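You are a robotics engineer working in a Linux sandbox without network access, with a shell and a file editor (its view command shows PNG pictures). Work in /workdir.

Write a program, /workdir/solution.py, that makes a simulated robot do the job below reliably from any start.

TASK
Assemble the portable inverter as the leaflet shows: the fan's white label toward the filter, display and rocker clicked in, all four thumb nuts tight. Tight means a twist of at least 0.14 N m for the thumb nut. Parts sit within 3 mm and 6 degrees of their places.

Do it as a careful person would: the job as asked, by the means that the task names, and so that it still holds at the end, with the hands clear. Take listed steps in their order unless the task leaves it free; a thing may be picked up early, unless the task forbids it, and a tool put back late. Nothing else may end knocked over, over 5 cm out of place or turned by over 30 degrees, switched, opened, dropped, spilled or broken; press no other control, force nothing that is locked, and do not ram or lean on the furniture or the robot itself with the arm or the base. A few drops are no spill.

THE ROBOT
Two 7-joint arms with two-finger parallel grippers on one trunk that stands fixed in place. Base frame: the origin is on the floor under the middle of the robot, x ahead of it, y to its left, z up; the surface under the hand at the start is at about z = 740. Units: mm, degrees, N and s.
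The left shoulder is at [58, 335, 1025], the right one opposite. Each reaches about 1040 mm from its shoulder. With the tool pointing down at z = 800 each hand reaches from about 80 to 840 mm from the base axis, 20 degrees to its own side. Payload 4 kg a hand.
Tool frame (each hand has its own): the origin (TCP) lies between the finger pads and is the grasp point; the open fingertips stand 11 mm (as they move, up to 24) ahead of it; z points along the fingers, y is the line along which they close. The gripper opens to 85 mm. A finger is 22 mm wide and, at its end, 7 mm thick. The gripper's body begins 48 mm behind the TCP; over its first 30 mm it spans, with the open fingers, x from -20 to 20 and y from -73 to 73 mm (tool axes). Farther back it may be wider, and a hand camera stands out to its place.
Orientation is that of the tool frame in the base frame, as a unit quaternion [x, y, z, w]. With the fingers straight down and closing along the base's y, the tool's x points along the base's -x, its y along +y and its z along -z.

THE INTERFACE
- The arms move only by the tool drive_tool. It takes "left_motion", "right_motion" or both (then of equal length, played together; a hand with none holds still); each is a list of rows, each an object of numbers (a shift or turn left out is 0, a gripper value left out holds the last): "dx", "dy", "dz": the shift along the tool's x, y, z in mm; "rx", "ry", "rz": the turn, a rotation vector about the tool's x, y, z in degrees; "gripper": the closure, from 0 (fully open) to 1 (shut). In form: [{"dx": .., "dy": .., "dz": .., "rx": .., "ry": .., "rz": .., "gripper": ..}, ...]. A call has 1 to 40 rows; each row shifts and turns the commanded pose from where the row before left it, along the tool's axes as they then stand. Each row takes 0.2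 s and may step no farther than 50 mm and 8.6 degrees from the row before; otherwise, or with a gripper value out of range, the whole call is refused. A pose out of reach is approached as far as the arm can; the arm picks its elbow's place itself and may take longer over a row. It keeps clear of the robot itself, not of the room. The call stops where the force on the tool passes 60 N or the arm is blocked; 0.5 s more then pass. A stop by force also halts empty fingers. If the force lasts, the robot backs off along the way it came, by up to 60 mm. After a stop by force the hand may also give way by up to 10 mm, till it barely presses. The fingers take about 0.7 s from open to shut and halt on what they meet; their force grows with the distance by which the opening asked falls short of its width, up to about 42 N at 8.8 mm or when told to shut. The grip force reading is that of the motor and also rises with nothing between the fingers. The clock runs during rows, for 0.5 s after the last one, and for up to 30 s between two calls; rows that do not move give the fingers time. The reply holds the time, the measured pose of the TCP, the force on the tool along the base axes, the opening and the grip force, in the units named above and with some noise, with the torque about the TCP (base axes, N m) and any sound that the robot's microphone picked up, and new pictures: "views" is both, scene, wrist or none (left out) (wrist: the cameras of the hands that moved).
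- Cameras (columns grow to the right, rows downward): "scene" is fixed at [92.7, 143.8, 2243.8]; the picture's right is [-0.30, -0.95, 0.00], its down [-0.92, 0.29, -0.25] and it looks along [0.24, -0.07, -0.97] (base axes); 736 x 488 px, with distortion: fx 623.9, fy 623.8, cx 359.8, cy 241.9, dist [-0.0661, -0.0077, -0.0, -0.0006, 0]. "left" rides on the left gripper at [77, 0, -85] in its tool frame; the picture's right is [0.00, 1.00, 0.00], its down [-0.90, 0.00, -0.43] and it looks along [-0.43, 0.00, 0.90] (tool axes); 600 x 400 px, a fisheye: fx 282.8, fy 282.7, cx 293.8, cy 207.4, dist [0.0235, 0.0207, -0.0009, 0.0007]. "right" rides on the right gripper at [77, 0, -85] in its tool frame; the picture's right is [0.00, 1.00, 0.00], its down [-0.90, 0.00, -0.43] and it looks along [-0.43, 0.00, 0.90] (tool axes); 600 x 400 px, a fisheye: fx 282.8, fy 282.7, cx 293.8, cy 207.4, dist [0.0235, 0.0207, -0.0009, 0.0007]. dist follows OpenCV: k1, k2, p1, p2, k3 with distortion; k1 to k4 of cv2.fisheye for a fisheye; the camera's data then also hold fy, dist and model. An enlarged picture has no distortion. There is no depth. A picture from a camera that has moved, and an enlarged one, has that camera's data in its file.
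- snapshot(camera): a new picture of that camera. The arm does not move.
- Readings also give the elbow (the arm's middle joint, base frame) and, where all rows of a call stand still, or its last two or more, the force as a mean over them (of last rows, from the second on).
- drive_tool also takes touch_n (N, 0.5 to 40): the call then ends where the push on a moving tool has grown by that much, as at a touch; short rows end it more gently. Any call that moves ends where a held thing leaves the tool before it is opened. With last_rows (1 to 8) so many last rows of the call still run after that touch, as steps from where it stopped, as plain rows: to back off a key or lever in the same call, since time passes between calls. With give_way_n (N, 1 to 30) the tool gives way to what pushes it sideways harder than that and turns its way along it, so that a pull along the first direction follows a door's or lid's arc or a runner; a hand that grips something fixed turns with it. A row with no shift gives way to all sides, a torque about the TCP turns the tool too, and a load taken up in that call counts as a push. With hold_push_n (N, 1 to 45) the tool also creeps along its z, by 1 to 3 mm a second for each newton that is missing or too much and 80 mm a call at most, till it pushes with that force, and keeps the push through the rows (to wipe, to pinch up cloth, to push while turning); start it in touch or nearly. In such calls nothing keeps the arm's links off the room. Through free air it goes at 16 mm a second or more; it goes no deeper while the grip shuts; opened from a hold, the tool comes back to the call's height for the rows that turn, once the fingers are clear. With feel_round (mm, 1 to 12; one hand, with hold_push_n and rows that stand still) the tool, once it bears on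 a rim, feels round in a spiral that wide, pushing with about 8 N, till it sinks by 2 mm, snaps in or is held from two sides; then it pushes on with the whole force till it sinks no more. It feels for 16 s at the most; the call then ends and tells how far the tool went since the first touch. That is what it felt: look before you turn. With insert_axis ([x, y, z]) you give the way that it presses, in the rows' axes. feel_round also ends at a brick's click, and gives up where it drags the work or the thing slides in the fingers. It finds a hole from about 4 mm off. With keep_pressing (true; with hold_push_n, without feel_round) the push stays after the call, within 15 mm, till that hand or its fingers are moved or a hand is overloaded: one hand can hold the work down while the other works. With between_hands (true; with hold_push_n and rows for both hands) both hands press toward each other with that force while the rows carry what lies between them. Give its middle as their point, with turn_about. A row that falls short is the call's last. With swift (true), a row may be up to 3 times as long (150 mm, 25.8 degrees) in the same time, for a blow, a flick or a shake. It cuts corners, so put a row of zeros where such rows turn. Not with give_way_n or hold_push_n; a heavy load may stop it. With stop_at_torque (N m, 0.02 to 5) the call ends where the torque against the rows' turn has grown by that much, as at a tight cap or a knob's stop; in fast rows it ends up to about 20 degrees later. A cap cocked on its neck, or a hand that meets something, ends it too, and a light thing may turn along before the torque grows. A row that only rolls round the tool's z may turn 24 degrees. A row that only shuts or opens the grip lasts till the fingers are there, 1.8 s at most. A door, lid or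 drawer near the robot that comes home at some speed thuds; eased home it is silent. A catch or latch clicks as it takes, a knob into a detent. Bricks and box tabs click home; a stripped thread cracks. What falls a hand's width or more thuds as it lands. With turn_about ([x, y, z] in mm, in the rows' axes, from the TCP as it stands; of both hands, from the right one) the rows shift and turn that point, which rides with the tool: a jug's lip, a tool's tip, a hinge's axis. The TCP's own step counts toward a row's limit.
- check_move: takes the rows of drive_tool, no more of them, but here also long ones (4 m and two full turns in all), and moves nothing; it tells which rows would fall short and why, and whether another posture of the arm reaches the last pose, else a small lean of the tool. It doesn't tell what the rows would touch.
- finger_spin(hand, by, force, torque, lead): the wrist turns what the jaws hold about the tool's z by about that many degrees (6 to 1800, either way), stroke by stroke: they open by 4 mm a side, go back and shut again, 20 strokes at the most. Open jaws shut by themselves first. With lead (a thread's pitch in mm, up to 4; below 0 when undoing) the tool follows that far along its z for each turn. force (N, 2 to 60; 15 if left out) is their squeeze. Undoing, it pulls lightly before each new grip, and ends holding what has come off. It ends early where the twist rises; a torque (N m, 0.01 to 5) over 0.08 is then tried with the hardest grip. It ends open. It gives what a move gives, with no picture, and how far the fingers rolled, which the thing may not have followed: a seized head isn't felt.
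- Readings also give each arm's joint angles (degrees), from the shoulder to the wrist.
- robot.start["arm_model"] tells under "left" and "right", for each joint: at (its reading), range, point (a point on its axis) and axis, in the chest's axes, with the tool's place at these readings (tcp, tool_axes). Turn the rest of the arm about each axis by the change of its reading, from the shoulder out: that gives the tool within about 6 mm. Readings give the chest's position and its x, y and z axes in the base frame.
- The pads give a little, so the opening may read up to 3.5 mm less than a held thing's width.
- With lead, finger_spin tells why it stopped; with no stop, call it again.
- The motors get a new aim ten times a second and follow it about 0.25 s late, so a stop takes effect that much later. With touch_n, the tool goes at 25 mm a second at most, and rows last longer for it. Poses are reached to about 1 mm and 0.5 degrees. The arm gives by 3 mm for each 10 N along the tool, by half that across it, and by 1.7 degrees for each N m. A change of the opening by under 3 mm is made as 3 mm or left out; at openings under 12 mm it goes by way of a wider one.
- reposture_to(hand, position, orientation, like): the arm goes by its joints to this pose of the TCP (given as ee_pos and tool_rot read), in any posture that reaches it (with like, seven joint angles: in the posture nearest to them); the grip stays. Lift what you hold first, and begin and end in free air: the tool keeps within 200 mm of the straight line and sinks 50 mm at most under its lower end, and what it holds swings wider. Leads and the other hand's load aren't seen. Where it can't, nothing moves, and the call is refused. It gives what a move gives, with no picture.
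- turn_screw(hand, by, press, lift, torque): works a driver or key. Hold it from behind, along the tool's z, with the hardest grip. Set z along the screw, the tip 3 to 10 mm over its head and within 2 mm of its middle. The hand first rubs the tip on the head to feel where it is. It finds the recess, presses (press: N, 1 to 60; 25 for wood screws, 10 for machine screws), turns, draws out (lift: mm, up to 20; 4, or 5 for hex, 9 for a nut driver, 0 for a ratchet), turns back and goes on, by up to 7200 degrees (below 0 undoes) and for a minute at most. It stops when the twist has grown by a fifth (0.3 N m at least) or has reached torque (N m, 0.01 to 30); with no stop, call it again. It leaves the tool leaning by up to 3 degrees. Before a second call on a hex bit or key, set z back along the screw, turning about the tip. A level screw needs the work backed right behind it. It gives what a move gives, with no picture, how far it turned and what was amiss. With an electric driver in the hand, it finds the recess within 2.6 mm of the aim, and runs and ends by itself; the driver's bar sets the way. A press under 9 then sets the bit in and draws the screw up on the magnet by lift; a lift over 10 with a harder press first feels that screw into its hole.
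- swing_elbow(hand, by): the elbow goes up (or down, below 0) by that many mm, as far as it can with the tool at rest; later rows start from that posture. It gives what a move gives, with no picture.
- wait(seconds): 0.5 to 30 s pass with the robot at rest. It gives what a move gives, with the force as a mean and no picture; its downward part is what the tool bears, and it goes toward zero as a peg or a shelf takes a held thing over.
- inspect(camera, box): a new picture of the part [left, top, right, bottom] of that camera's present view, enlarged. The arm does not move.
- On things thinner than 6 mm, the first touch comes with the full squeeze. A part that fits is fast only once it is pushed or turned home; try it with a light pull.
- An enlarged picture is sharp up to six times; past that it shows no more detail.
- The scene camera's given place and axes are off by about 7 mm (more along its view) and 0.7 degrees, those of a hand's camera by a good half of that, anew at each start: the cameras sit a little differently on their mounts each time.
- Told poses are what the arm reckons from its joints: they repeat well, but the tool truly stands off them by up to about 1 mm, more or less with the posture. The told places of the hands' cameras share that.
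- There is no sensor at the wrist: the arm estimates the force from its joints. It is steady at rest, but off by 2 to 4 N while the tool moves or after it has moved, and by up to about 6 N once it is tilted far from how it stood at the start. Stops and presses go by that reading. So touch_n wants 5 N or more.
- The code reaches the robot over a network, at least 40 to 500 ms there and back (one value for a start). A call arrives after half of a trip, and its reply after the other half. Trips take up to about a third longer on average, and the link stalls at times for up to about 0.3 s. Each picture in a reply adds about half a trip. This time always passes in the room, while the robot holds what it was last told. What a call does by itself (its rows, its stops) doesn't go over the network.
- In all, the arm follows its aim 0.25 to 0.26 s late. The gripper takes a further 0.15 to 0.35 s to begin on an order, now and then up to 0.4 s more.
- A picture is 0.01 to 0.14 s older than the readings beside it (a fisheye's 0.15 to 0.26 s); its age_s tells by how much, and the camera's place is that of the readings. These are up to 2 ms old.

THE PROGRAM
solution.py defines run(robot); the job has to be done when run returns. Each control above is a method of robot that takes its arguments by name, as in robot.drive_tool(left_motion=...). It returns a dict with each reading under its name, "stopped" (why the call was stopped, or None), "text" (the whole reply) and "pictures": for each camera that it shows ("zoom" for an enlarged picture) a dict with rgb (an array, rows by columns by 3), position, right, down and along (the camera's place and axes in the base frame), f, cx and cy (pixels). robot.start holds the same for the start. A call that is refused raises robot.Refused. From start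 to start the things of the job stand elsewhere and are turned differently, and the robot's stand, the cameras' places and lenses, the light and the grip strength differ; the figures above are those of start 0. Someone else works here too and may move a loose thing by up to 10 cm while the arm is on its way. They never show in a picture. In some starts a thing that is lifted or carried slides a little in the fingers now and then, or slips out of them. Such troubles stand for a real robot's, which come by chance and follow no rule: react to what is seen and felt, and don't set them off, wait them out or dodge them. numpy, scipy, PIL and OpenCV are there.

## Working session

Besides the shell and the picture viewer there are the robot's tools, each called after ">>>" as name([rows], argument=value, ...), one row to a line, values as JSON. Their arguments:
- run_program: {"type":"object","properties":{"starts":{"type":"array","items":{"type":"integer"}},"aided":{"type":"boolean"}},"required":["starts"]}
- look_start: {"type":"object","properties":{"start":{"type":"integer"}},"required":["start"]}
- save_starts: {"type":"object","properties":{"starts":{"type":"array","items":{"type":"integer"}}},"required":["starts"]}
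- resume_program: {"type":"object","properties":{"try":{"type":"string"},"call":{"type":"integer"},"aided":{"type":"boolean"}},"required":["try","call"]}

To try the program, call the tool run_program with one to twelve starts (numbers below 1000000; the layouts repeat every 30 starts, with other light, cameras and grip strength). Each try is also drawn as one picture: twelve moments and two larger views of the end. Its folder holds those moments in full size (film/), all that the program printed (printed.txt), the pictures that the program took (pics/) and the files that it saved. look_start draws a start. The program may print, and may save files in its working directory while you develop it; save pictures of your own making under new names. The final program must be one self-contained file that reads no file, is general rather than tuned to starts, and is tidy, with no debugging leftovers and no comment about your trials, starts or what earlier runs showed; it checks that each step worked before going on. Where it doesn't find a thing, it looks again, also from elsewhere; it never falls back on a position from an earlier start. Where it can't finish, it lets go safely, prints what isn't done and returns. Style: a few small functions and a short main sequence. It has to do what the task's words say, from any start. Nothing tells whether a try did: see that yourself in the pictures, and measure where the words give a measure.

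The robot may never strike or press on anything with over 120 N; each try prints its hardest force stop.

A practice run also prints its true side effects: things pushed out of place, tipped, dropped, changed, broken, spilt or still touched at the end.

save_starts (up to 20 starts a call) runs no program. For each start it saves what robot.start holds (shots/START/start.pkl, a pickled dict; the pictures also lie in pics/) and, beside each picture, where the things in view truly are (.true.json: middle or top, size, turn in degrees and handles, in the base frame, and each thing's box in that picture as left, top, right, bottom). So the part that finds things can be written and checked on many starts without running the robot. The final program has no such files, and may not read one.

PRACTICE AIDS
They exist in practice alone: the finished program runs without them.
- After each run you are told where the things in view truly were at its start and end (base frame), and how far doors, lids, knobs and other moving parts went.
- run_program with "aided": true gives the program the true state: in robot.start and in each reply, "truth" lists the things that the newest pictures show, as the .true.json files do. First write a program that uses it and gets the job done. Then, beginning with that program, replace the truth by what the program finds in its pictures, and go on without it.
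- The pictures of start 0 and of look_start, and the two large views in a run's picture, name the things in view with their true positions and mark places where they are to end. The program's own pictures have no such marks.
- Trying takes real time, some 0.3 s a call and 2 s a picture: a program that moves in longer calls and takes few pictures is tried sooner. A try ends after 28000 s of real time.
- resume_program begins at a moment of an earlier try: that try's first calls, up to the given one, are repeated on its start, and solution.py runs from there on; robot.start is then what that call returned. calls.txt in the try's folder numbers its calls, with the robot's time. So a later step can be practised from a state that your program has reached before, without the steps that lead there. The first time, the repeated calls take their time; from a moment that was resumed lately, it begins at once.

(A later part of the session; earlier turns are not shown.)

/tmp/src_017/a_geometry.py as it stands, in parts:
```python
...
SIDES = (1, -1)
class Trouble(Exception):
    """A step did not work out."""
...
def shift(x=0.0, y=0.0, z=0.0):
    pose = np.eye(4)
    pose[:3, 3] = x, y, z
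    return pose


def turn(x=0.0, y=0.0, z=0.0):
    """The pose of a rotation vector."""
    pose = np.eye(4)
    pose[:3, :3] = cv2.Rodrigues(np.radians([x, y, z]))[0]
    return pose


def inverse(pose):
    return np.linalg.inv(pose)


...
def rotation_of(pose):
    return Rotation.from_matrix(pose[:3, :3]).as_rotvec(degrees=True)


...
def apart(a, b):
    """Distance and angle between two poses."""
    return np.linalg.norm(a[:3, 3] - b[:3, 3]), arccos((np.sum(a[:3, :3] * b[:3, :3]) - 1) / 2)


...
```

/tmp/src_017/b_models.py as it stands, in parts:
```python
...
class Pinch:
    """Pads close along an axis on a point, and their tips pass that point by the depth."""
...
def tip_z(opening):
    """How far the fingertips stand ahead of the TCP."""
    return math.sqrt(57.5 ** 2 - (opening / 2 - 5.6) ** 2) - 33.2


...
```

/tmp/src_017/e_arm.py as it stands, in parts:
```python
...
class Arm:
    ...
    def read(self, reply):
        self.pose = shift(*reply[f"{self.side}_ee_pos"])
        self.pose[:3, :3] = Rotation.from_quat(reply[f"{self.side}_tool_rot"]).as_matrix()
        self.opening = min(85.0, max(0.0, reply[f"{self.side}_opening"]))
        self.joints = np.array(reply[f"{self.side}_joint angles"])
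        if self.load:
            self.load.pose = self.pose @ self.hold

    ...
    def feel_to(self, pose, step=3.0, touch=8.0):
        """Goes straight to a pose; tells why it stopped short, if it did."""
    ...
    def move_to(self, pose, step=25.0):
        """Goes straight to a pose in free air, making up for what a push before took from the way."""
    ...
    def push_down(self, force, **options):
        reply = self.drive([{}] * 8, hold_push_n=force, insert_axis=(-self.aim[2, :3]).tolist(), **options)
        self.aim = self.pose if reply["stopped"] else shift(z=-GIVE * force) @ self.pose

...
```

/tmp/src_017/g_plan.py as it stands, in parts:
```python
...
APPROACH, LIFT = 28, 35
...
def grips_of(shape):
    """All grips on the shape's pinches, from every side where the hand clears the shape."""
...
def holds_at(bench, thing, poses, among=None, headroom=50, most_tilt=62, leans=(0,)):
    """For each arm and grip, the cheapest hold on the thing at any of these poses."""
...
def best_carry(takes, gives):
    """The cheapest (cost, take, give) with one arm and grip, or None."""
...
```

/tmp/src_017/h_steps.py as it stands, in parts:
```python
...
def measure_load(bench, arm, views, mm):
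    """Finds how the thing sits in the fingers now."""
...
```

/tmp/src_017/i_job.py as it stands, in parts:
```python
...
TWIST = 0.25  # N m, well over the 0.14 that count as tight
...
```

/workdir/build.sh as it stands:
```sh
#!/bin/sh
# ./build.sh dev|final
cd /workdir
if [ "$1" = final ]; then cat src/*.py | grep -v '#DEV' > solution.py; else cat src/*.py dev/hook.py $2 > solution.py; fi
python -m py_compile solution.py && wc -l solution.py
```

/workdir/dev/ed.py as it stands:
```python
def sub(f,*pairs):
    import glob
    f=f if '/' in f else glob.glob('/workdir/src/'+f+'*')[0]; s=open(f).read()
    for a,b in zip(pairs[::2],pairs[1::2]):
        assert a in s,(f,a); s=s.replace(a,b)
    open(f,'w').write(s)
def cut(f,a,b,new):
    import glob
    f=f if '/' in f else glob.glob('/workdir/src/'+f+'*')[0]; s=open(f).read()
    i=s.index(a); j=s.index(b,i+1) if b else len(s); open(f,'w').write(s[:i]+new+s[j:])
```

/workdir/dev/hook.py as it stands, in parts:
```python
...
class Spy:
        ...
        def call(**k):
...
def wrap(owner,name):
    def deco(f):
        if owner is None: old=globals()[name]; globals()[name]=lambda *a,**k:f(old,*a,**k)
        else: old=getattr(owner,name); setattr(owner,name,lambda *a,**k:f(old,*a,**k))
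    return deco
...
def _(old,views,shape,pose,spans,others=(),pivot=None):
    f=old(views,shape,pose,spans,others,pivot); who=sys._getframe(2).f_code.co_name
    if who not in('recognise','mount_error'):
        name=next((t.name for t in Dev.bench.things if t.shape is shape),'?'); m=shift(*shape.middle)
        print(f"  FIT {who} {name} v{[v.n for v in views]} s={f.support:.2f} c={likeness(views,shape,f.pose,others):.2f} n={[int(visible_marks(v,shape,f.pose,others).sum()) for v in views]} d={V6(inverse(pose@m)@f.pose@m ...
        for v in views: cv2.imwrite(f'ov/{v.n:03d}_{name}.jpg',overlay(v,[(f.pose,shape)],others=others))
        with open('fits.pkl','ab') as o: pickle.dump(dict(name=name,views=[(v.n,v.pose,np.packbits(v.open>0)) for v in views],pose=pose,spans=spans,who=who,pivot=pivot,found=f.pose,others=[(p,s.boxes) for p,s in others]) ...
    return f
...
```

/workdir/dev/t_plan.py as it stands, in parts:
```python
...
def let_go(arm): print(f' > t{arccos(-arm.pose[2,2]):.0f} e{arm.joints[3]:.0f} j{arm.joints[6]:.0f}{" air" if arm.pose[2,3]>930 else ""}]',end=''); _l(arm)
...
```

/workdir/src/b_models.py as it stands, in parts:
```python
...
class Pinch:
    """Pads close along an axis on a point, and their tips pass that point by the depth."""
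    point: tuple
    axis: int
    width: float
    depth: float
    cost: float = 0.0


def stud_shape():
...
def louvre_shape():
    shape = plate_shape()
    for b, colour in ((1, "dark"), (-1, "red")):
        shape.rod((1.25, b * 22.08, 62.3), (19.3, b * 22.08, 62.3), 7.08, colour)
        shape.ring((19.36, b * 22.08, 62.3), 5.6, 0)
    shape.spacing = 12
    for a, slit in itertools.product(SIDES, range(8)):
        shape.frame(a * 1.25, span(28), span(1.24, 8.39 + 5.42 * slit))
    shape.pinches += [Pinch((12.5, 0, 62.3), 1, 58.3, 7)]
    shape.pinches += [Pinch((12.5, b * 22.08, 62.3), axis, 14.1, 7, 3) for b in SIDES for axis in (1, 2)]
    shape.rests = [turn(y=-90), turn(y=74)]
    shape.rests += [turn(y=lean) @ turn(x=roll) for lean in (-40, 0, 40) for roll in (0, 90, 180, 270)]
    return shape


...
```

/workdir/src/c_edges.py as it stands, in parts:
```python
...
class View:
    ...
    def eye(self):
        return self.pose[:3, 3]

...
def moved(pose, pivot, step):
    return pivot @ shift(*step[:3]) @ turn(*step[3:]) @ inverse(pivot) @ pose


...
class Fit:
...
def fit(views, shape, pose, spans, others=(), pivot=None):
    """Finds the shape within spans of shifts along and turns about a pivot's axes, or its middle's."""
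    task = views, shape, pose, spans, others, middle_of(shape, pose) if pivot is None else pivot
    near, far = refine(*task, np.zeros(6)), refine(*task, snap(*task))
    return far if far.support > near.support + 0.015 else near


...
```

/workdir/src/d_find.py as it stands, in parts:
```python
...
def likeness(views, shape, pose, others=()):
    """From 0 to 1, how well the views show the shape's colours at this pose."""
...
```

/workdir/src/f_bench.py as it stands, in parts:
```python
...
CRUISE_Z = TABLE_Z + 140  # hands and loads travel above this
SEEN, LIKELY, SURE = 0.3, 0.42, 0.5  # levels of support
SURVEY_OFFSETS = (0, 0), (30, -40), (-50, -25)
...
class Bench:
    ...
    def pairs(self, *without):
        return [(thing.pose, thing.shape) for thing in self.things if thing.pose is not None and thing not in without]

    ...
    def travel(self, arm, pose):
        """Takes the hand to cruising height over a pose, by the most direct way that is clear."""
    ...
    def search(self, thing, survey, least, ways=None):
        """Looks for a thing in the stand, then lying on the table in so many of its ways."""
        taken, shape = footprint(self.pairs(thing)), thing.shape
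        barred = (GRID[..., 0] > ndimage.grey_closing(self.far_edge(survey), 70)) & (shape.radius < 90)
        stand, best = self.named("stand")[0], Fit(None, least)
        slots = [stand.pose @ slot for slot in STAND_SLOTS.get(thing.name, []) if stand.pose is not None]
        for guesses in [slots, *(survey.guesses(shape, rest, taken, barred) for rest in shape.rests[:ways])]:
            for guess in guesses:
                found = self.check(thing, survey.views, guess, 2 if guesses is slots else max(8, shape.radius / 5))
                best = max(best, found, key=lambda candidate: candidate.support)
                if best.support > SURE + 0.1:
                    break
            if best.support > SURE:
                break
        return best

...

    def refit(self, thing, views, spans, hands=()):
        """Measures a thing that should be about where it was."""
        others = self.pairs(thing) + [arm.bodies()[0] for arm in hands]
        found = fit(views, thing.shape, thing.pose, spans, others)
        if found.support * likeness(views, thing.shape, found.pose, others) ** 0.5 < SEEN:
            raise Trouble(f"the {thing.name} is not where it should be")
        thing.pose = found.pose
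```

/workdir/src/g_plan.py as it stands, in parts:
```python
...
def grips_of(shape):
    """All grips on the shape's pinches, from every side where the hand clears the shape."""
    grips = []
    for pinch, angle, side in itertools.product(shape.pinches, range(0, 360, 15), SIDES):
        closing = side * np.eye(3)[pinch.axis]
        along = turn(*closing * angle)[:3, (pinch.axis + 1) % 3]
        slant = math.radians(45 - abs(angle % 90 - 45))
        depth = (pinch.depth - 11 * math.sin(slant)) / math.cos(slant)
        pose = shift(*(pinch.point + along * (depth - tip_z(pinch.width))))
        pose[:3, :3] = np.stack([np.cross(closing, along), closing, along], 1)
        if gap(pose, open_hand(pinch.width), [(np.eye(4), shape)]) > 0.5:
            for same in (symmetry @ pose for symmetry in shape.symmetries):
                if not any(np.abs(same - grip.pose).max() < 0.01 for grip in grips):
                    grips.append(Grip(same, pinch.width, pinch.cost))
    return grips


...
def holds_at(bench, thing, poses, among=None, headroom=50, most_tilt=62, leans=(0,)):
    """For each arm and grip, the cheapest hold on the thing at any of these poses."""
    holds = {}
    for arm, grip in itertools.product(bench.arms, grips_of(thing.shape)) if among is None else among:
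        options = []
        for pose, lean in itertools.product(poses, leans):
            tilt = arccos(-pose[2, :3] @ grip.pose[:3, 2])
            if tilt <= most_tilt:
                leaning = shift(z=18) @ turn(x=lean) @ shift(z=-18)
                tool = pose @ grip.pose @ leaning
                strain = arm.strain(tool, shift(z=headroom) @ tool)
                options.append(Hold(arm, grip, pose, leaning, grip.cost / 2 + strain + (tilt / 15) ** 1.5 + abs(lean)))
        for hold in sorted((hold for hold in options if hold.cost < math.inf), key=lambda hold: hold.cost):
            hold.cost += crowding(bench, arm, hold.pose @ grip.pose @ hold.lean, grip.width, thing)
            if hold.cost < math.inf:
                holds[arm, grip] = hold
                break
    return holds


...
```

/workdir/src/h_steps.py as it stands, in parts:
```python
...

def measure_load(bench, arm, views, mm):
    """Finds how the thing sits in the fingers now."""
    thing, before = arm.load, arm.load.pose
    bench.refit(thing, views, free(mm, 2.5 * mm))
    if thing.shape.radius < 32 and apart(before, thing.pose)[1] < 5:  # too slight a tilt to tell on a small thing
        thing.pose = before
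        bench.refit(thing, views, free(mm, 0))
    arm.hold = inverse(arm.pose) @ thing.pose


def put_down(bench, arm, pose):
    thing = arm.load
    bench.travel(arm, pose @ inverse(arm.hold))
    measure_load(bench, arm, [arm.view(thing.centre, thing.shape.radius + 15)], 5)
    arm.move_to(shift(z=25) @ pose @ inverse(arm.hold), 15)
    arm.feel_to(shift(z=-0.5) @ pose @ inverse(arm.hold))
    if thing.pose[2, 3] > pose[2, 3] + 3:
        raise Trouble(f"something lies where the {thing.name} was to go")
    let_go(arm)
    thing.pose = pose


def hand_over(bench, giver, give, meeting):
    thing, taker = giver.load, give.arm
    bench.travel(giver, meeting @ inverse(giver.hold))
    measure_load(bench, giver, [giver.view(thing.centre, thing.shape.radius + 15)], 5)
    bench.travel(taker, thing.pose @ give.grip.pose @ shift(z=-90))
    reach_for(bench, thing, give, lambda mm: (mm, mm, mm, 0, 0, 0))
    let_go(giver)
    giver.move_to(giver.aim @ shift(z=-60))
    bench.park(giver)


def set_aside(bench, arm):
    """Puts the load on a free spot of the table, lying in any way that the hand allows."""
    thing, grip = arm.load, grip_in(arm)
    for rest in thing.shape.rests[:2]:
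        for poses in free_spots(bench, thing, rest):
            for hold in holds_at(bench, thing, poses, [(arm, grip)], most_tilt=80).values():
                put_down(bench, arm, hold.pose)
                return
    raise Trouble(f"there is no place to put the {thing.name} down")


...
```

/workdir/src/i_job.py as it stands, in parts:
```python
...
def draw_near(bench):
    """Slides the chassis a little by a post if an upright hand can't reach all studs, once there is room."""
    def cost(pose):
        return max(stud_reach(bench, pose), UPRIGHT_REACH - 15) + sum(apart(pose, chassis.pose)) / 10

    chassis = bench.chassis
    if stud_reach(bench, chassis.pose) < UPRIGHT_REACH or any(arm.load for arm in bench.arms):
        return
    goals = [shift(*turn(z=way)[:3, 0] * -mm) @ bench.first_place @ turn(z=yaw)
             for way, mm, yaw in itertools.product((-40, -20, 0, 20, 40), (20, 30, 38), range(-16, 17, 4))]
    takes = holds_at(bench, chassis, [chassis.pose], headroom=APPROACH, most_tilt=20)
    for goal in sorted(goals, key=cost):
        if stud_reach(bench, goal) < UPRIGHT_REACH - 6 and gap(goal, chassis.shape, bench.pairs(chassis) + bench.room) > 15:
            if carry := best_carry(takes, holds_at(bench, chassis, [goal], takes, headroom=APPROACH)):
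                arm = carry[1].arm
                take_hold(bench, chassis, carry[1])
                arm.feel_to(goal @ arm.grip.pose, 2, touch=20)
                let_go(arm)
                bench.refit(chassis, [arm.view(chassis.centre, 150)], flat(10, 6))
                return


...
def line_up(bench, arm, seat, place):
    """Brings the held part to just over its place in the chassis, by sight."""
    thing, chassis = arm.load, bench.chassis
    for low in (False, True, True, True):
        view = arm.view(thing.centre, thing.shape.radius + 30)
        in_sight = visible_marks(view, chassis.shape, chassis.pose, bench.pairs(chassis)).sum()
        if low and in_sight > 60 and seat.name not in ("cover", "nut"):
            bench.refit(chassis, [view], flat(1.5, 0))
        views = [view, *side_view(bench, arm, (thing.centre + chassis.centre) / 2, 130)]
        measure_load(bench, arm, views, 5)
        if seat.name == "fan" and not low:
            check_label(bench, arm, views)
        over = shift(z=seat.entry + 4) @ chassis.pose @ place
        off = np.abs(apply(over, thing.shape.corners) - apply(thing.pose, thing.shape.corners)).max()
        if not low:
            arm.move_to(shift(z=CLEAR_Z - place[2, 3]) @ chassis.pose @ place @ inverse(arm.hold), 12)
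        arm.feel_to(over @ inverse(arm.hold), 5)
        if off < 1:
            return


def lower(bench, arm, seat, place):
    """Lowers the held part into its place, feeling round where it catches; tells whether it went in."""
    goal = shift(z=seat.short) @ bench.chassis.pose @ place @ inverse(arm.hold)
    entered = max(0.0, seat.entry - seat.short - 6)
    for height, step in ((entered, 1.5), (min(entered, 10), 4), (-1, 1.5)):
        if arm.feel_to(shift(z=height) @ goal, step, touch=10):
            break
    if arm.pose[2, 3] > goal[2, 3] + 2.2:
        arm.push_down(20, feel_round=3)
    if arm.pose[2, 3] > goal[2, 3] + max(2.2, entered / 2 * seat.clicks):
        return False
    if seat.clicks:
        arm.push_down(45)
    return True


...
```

```bash
cd /workdir && cat > dev/lowfits.py <<'EOF'
import sys,glob,re
o=[]
for f in sorted(glob.glob('/workdir/runs/'+sys.argv[1]+'/log.txt')):
    for l in open(f):
        if m:=re.match(r'  FIT refit (\w+) v\[(\d+).*s=(\S+) c=(\S+) n=(\[.*?\])',l):
            q=float(m[3])*float(m[4])**0.5
            if 0.2<q<float(sys.argv[2]): o.append((round(q,2),f.split('start')[1][:-8],m[1],m[2],m[3],m[4]))
print(' | '.join(' '.join(map(str,x)) for x in sorted(o)))
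EOF
python dev/lowfits.py '017*' 0.6
```

```text
0.27 172 chassis 58 0.37 0.55 | 0.29 156 rail 56 0.37 0.63 | 0.39 172 filter 312 0.49 0.62 | 0.42 172 filter 324 0.47 0.80 | 0.54 153 display 424 0.81 0.45 | 0.54 153 display 424 0.82 0.44 | 0.55 156 outlet 314 0.66 0.69 | 0.58 153 cover 369 0.62 0.89 | 0.59 154 chassis 464 0.67 0.77 | 0.6 154 cover 372 0.64 0.87
```

```bash
cd /workdir && cat > /tmp/e.py <<'EOF'
exec(open('/workdir/dev/ed.py').read())
cut('f','    def refit(',None,'''    def refit(self, thing, views, *spans, pivot=None):
        """Measures a thing that should be about where it was, within the first spans that do."""
        others, best = self.pairs(thing), Fit(None, FITTING)
        for some in spans:
            found = fit(views, thing.shape, thing.pose, some, others, pivot)
            found.support *= likeness(views, thing.shape, found.pose, others) ** 0.5
            best = max(best, found, key=lambda candidate: candidate.support)
            if best.support > PLAIN:
                break
        if best.pose is None:
            raise Trouble(f"the {thing.name} is not where it should be")
        thing.pose = best.pose


''')
sub('f','SEEN, LIKELY, SURE = 0.3, 0.42, 0.5  #','SEEN, LIKELY, FITTING, SURE, PLAIN = 0.3, 0.42, 0.45, 0.5, 0.6  #','SURE + 0.1','PLAIN')
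cut('h','def measure_load(','def hand_over','''def measure_load(bench, arm, views):
    """Finds how the thing sits in the fingers now; it slides and swings mostly along the pads."""
    pads = arm.pose @ shift(z=tip_z(arm.opening) - 5)
    bench.refit(arm.load, views, (8, 0.7, 8, 2, 14, 2), (20, 1, 20, 15, 40, 15), pivot=pads)
    arm.hold = inverse(arm.pose) @ arm.load.pose


def put_down(bench, arm, pose):
    """Lowers the load until it touches, and lets go."""
    thing = arm.load
    bench.travel(arm, pose @ inverse(arm.hold))
    view = arm.view(thing.centre, thing.shape.radius + 15)
    with contextlib.suppress(Trouble):
        measure_load(bench, arm, [view])
        arm.move_to(shift(z=25) @ pose @ inverse(arm.hold), 15)
    arm.feel_to(shift(z=-0.5) @ pose @ inverse(arm.hold))
    if not arm.load or thing.pose[2, 3] > pose[2, 3] + thing.shape.radius:
        raise Trouble(f"the {thing.name} did not get to the table")
    let_go(arm)
    thing.pose = pose


''')
sub('h','thing.shape.radius + 15)], 5)','thing.shape.radius + 15)])',
 'for rest in thing.shape.rests[:2]:','for rest in (*thing.shape.rests[:2], turn(*rotation_of(thing.pose))):')
sub('i','measure_load(bench, arm, views, 5)','measure_load(bench, arm, views)',
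'''    if arm.pose[2, 3] > goal[2, 3] + 2.2:
        arm.push_down(20, feel_round=3)
    if arm.pose[2, 3] > goal[2, 3] + max(2.2, entered / 2 * seat.clicks):
        return False
''','''    if seat.clicks:  # its clips rub from the start
        arm.push_down(15)
    low_enough = goal[2, 3] + (7.5 if seat.clicks else 2.2)
    if arm.pose[2, 3] > low_enough:
        arm.push_down(20, feel_round=3)
    if arm.pose[2, 3] > low_enough:
        return False
''',
'''            if carry := best_carry(takes, holds_at(bench, chassis, [goal], takes, headroom=APPROACH)):
''','''            ways = {grip: apart(chassis.pose @ grip.pose, goal @ grip.pose)[0] for grip in grips_of(chassis.shape)}
            leading = [(arm, grip) for arm, grip in takes if ways[grip] > 0.7 * max(ways.values())]
            if carry := best_carry(takes, holds_at(bench, chassis, [goal], leading, headroom=APPROACH)):
''')
sub('b','''    cost: float = 0.0
''','''    cost: float = 0.0
    skew: float = 0.0  # of the axis, about y
''','''    shape.rests = [turn(y=-90), turn(y=74)]
''','''    shape.pinches += [Pinch((0, y, 37.9), 2, 73.5, 14, 4 + abs(y) / 20, 16 * a) for a in SIDES for y in (0, 22, -22)]
    shape.rests = [turn(y=-90), turn(y=74)]
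''')
sub('g','''        pose = shift(*(pinch.point + along * (depth - tip_z(pinch.width))))
        pose[:3, :3] = np.stack([np.cross(closing, along), closing, along], 1)
''','''        axes = np.eye(4)
        axes[:3, :3] = np.stack([np.cross(closing, along), closing, along], 1)
        pose = shift(*pinch.point) @ turn(y=pinch.skew) @ axes @ shift(z=depth - tip_z(pinch.width))
''','''                leaning = shift(z=18) @ turn(x=lean) @ shift(z=-18)
''','''                leaning = moved(np.eye(4), shift(0, -np.sign(lean) * grip.width / 2, 18), (0, 0, 0, lean, 0, 0))
''')
sub('/workdir/dev/hook.py',"if who not in('recognise','mount_error'):","if who not in('recognise','mount_error','<listcomp>'):")
EOF
python /tmp/e.py; cat dev/plan.sh; export OMP_NUM_THREADS=1 OPENBLAS_NUM_THREADS=1; time python dev/t_plan.py 06 17 26 22 | cut -c1-900
```

```text
cd /workdir; export OMP_NUM_THREADS=1 OPENBLAS_NUM_THREADS=1; (python dev/t_plan.py '?[0-4]' > /tmp/p1 2>&1 & python dev/t_plan.py '?[5-9]' > /tmp/p2 2>&1; wait)
cat /tmp/p1 /tmp/p2 | python -c "
import sys,re
s=sys.stdin.read(); s=re.sub(r'( +!! \w+ unreachable row[^\n]*\n)+',' UNREACH',s)
s=re.sub(r'  [a-z]+ \[[lr] w\d+ t(0|15) e\d+ > t(0|15) e\d+ j-?\d+\](?=  |The)','',s); s=re.sub(r' [je]-?\d+','',s)
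s=re.sub(r'(nut|display|rocker) \[\w w\d+ t\d+ > t\d+\] \[\w w\d+ t(0|15) > t(0|15)\]',lambda m:m[1][0].upper()+'R',s); print(re.sub(' +',' ',s).replace('The inverter is assembled.',' OK'))" | cut -c1-300
L06  rail [l w16 t0 e105 > t0 e79 j-115]  rail [l w16 t0 e113 > t0 e96 j-118]  fan [r w20 t0 e110 > t0 e88 j-37]  filter [r w4 t0 e81 > t0 e89 j-36]  board [l w51 t0 e127 > t0 e88 j62]  outlet [r w2 t0 e75 > t0 e42 j-52]  louvre [r w74 t3 e120 [l w58 t83 e92 > t82 e107 j-138 air] > t0 e108 j-47] [l w58 t0 e108 [r w2 t56 e106 > t44 e109 j-76 air] > t0 e90 j-35]  cover [l w16 t0 e71 > t0 e83 j63]  display [r w32 t0 e91 > t0 e52 j-140]  rocker [l w32 t0 e52 > t0 e74 j56]  nut [r w22 t0 e125 > t0 e79 j-122]  nut [l w22 t0 e95 > t0 e103 j134]  nut [r w22 t4 e133 > t0 e97 j82]  nut [r w22 t0 e127 > t0 e104 j74] [l w22 t0 e104 > t0 e82 j77]The inverter is assembled.
L17  rail [l w16 t0 e127 > t0 e102 j-117]  rail [l w16 t0 e105 > t0 e86 j-113]  fan [l w20 t15 e94 > t15 e82 j-9]  filter [l w4 t0 e33 > t0 e100 j-11]  board [l w51 t0 e122 > t0 e91 j-113]  outlet [r w2 t0 e85 > t0 e86 j141]  louvre [r w74 t3 e116 [l w58 t43 e116 > t76 e100 j-126 air] > t45 e99 j145]  cover [l w16 t0 e95 > t0 e91 j66]  display [r w46 t30 e131 > t30 e125 j-31] [l w32 t0 e105 > t0 e84 j-122]  rocker [l w24 t0 e62 > t0 e98 j-15]  nut [r w22 t0 e129 > t0 e39 j-28]  nut [r w22 t0 e86 > t0 e75 j-96]  nut [r w22 t0 e127 > t0 e103 j-18] [l w22 t0 e107 > t0 e89 j-129]  nutTrouble: the nut is not in sight
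Not done: nut
L26  rail [l w16 t16 e26 > t15 e47 j-110]  rail [l w16 t0 e108 > t0 e76 j82]  fan [l w20 t0 e48 > t0 e57 j-17]  filter [r w4 t0 e65 > t0 e40 j-41]  board [l w51 t0 e98 > t0 e68 j81]  outlet [l w2 t15 e32 > t15 e87 j4]  louvre [r w74 t5 e80   !! right hand gap -2.5 ['persist', '<lambda>', 'mount', 'mount', 'fetch', 'regrip', 'pick_up', 'take_hold', 'reach_for', 'close_on', 'close_on', 'open_to']
 [l w58 t83 e92 > t82 e107 j-138 air] > t0 e105 j-61] [r w58 t45 e125 > t45 e84 j-60]  cover [l w16 t0 e54 > t0 e60 j-99]  display [r w32 t15 e92 > t15 e98 j110] [l w32 t0 e97 > t0 e63 j89]  rocker [l w32 t0 e83 > t0 e56 j74]  nut [l w22 t0 e61 > t0 e30 j102]  nut [l w22 t0 e85 > t0 e76 j93]  nut [r w22 t0 e98 > t0 e55 j-133]  nut [r w22 t0 e78 > t0 e89 j21] [l w22 t0 e89 > t0 e46 j122]The inverter is assembled.
L22  rail [l w14 t0 e40 > t0 e66 j-25] [l w16 t0 e89 > t0 e54 j-102]  rail [l w16 t0 e100 > t0 e77 j-103]  fan [r w20 t15 e106 > t15 e51 j-45]  filter [r w4 t15 e73 > t15 e54 j-44]  board [l w51 t0 e105 > t0 e68 j-104]  outlet [l w2 t16 e47 > t15 e90 j-3]  louvre [r w14 t1 e107 > t0 e77 j-69] [r w58 t45 e92 > t45 e69 j-68]  cover [l w16 t0 e29 > t0 e61 j-103]  display [r w32 t0 e69 > t0 e79 j-66] [l w32 t0 e79 > t0 e66 j-96]  rocker [r w24 t15 e35 > t15 e45 j-45]  nut [l w22 t4 e43 > t0 e28 j-82]  nut [r w22 t0 e95 > t0 e80 j24] [l w22 t0 e80 > t0 e80 j118]  nut [r w22 t0 e82 > t0 e42 j-126]  nut [r w22 t0 e82 > t0 e80 j-126] [l w22 t0 e80 > t0 e51 j118]The inverter is assembled.
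real	0m41.660s
user	0m41.474s
sys	0m0.147s
```

```bash
cd /workdir && cat > dev/fast.py <<'EOF'

# nuts are only started
def screw_down(arm):
    arm.load=None; arm.call("finger_spin", hand=arm.side, by=170, lead=0.8, torque=TWIST)
@wrap(None,'seat_error')
def _(old,b,arm,thing,place):
    e=old(b,arm,thing,place); return (e[0],e[1]-5*(thing.name=='nut'))
EOF
./build.sh dev dev/fast.py; sh dev/plan.sh
```

```text
1885 solution.py
L00 louvre [r w14 t1 > t0] [l w58 t45 > t45] NR OK
L01 louvre [r w58 t4 > t0] [l w58 t45 > t45] display [r w32 t17 > t15] NR OK
L02 louvre [r w14 t39 > t45] OK
L03 louvre [r w58 t38 > t45] OK
L04 louvre [r w58 t1 > t0] [r w58 t30 > t60] NR OK
L10 louvre [r w58 t0 [l w2 t53 > t42 air] > t15] OK
L11 louvre [r w58 t5 [l w2 t49 > t42 air] > t0] NR NR OK
L12 rail [r w16 t30 > t30] louvre [r w58 t30 > t60] cover [l w16 t30 > t30] [l w16 t0 > t0] NR OK
L13 louvre [r w14 t31 > t60] cover [l w22 t15 > t15] [l w16 t0 > t0] DR NR OK
L14 louvre [r w14 t29 > t60] DR NR NR OK
L20 louvre [r w58 t36 > t60] NR NR OK
L21 rail [l w14 t0 > t0] [l w16 t0 > t0] outlet [r w2 t30 > t30] louvreTrouble: the louvre is not in sight
Not done: louvre, cover, display, rocker, nut, nut, nut, nut
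L22 rail [l w14 t0 > t0] [l w16 t0 > t0] outlet [l w2 t16 > t15] louvre [r w14 t1 > t0] [r w58 t45 > t45] DR nut [l w22 t4 > t0] NR NR OK
L23 rail [r w14 t0 > t0] [l w16 t0 > t0] louvre [r w58 t30 > t60] DR NR nut [l w22 t4 > t0] NR OK
L24 louvre [r w58 t15 [l w2 t47 > t60 air] > t0] NR OK
L05 rail [l w14 t0 > t0] [l w16 t0 > t0] louvre [r w58 t1 > t0] [r w58 t30 > t60] NR NR OK
L06 louvre [r w74 t3 [l w58 t83 > t82 air] > t0] [l w58 t0 [r w2 t56 > t44 air] > t0] nut [r w22 t4 > t0] NR OK
L07 louvre [r w58 t7 [l w2 t49 > t42 air] > t0] RR NR NR OK
L08 rail [l w14 t0 > t0] [l w16 t0 > t0] louvre [l w14 t44 > t45] NR NR OK
L09 louvre [l w14 t45 > t45] NR OK
L15 louvre [r w14 t38 > t45] NR NR OK
L16 louvre [l w58 t29 > t60] NR OK
L17 louvre [r w74 t3 [l w58 t43 > t76 air] > t45] DR NR nutTrouble: the nut is not in sight
Not done: nut
L18 louvre [r w58 t1 > t0] [l w58 t45 > t45] NR OK
L19 louvre [r w58 t30 > t60] NR OK
L25 louvre [r w58 t0 > t0] [r w58 t30 > t60] OK
L26 rail [l w16 t16 > t15] louvre [r w74 t5 !! right hand gap -2.5 ['persist', '<lambda>', 'mount', 'mount', 'fetch', 'regrip', 'pick_up', 'take_hold', 'reach_for', 'close_on', 'close_on', 'open_to']
 [l w58 t83 > t82 air] > t0] [r w58 t45 > t45] DR NR OK
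L27 louvre [r w58 t4 > t0] [l w58 t45 > t45] NR OK
L28 louvre [r w58 t45 > t45] NR OK
L29 louvre [r w58 t1 > t0] [r w58 t30 > t60] NR OK
```

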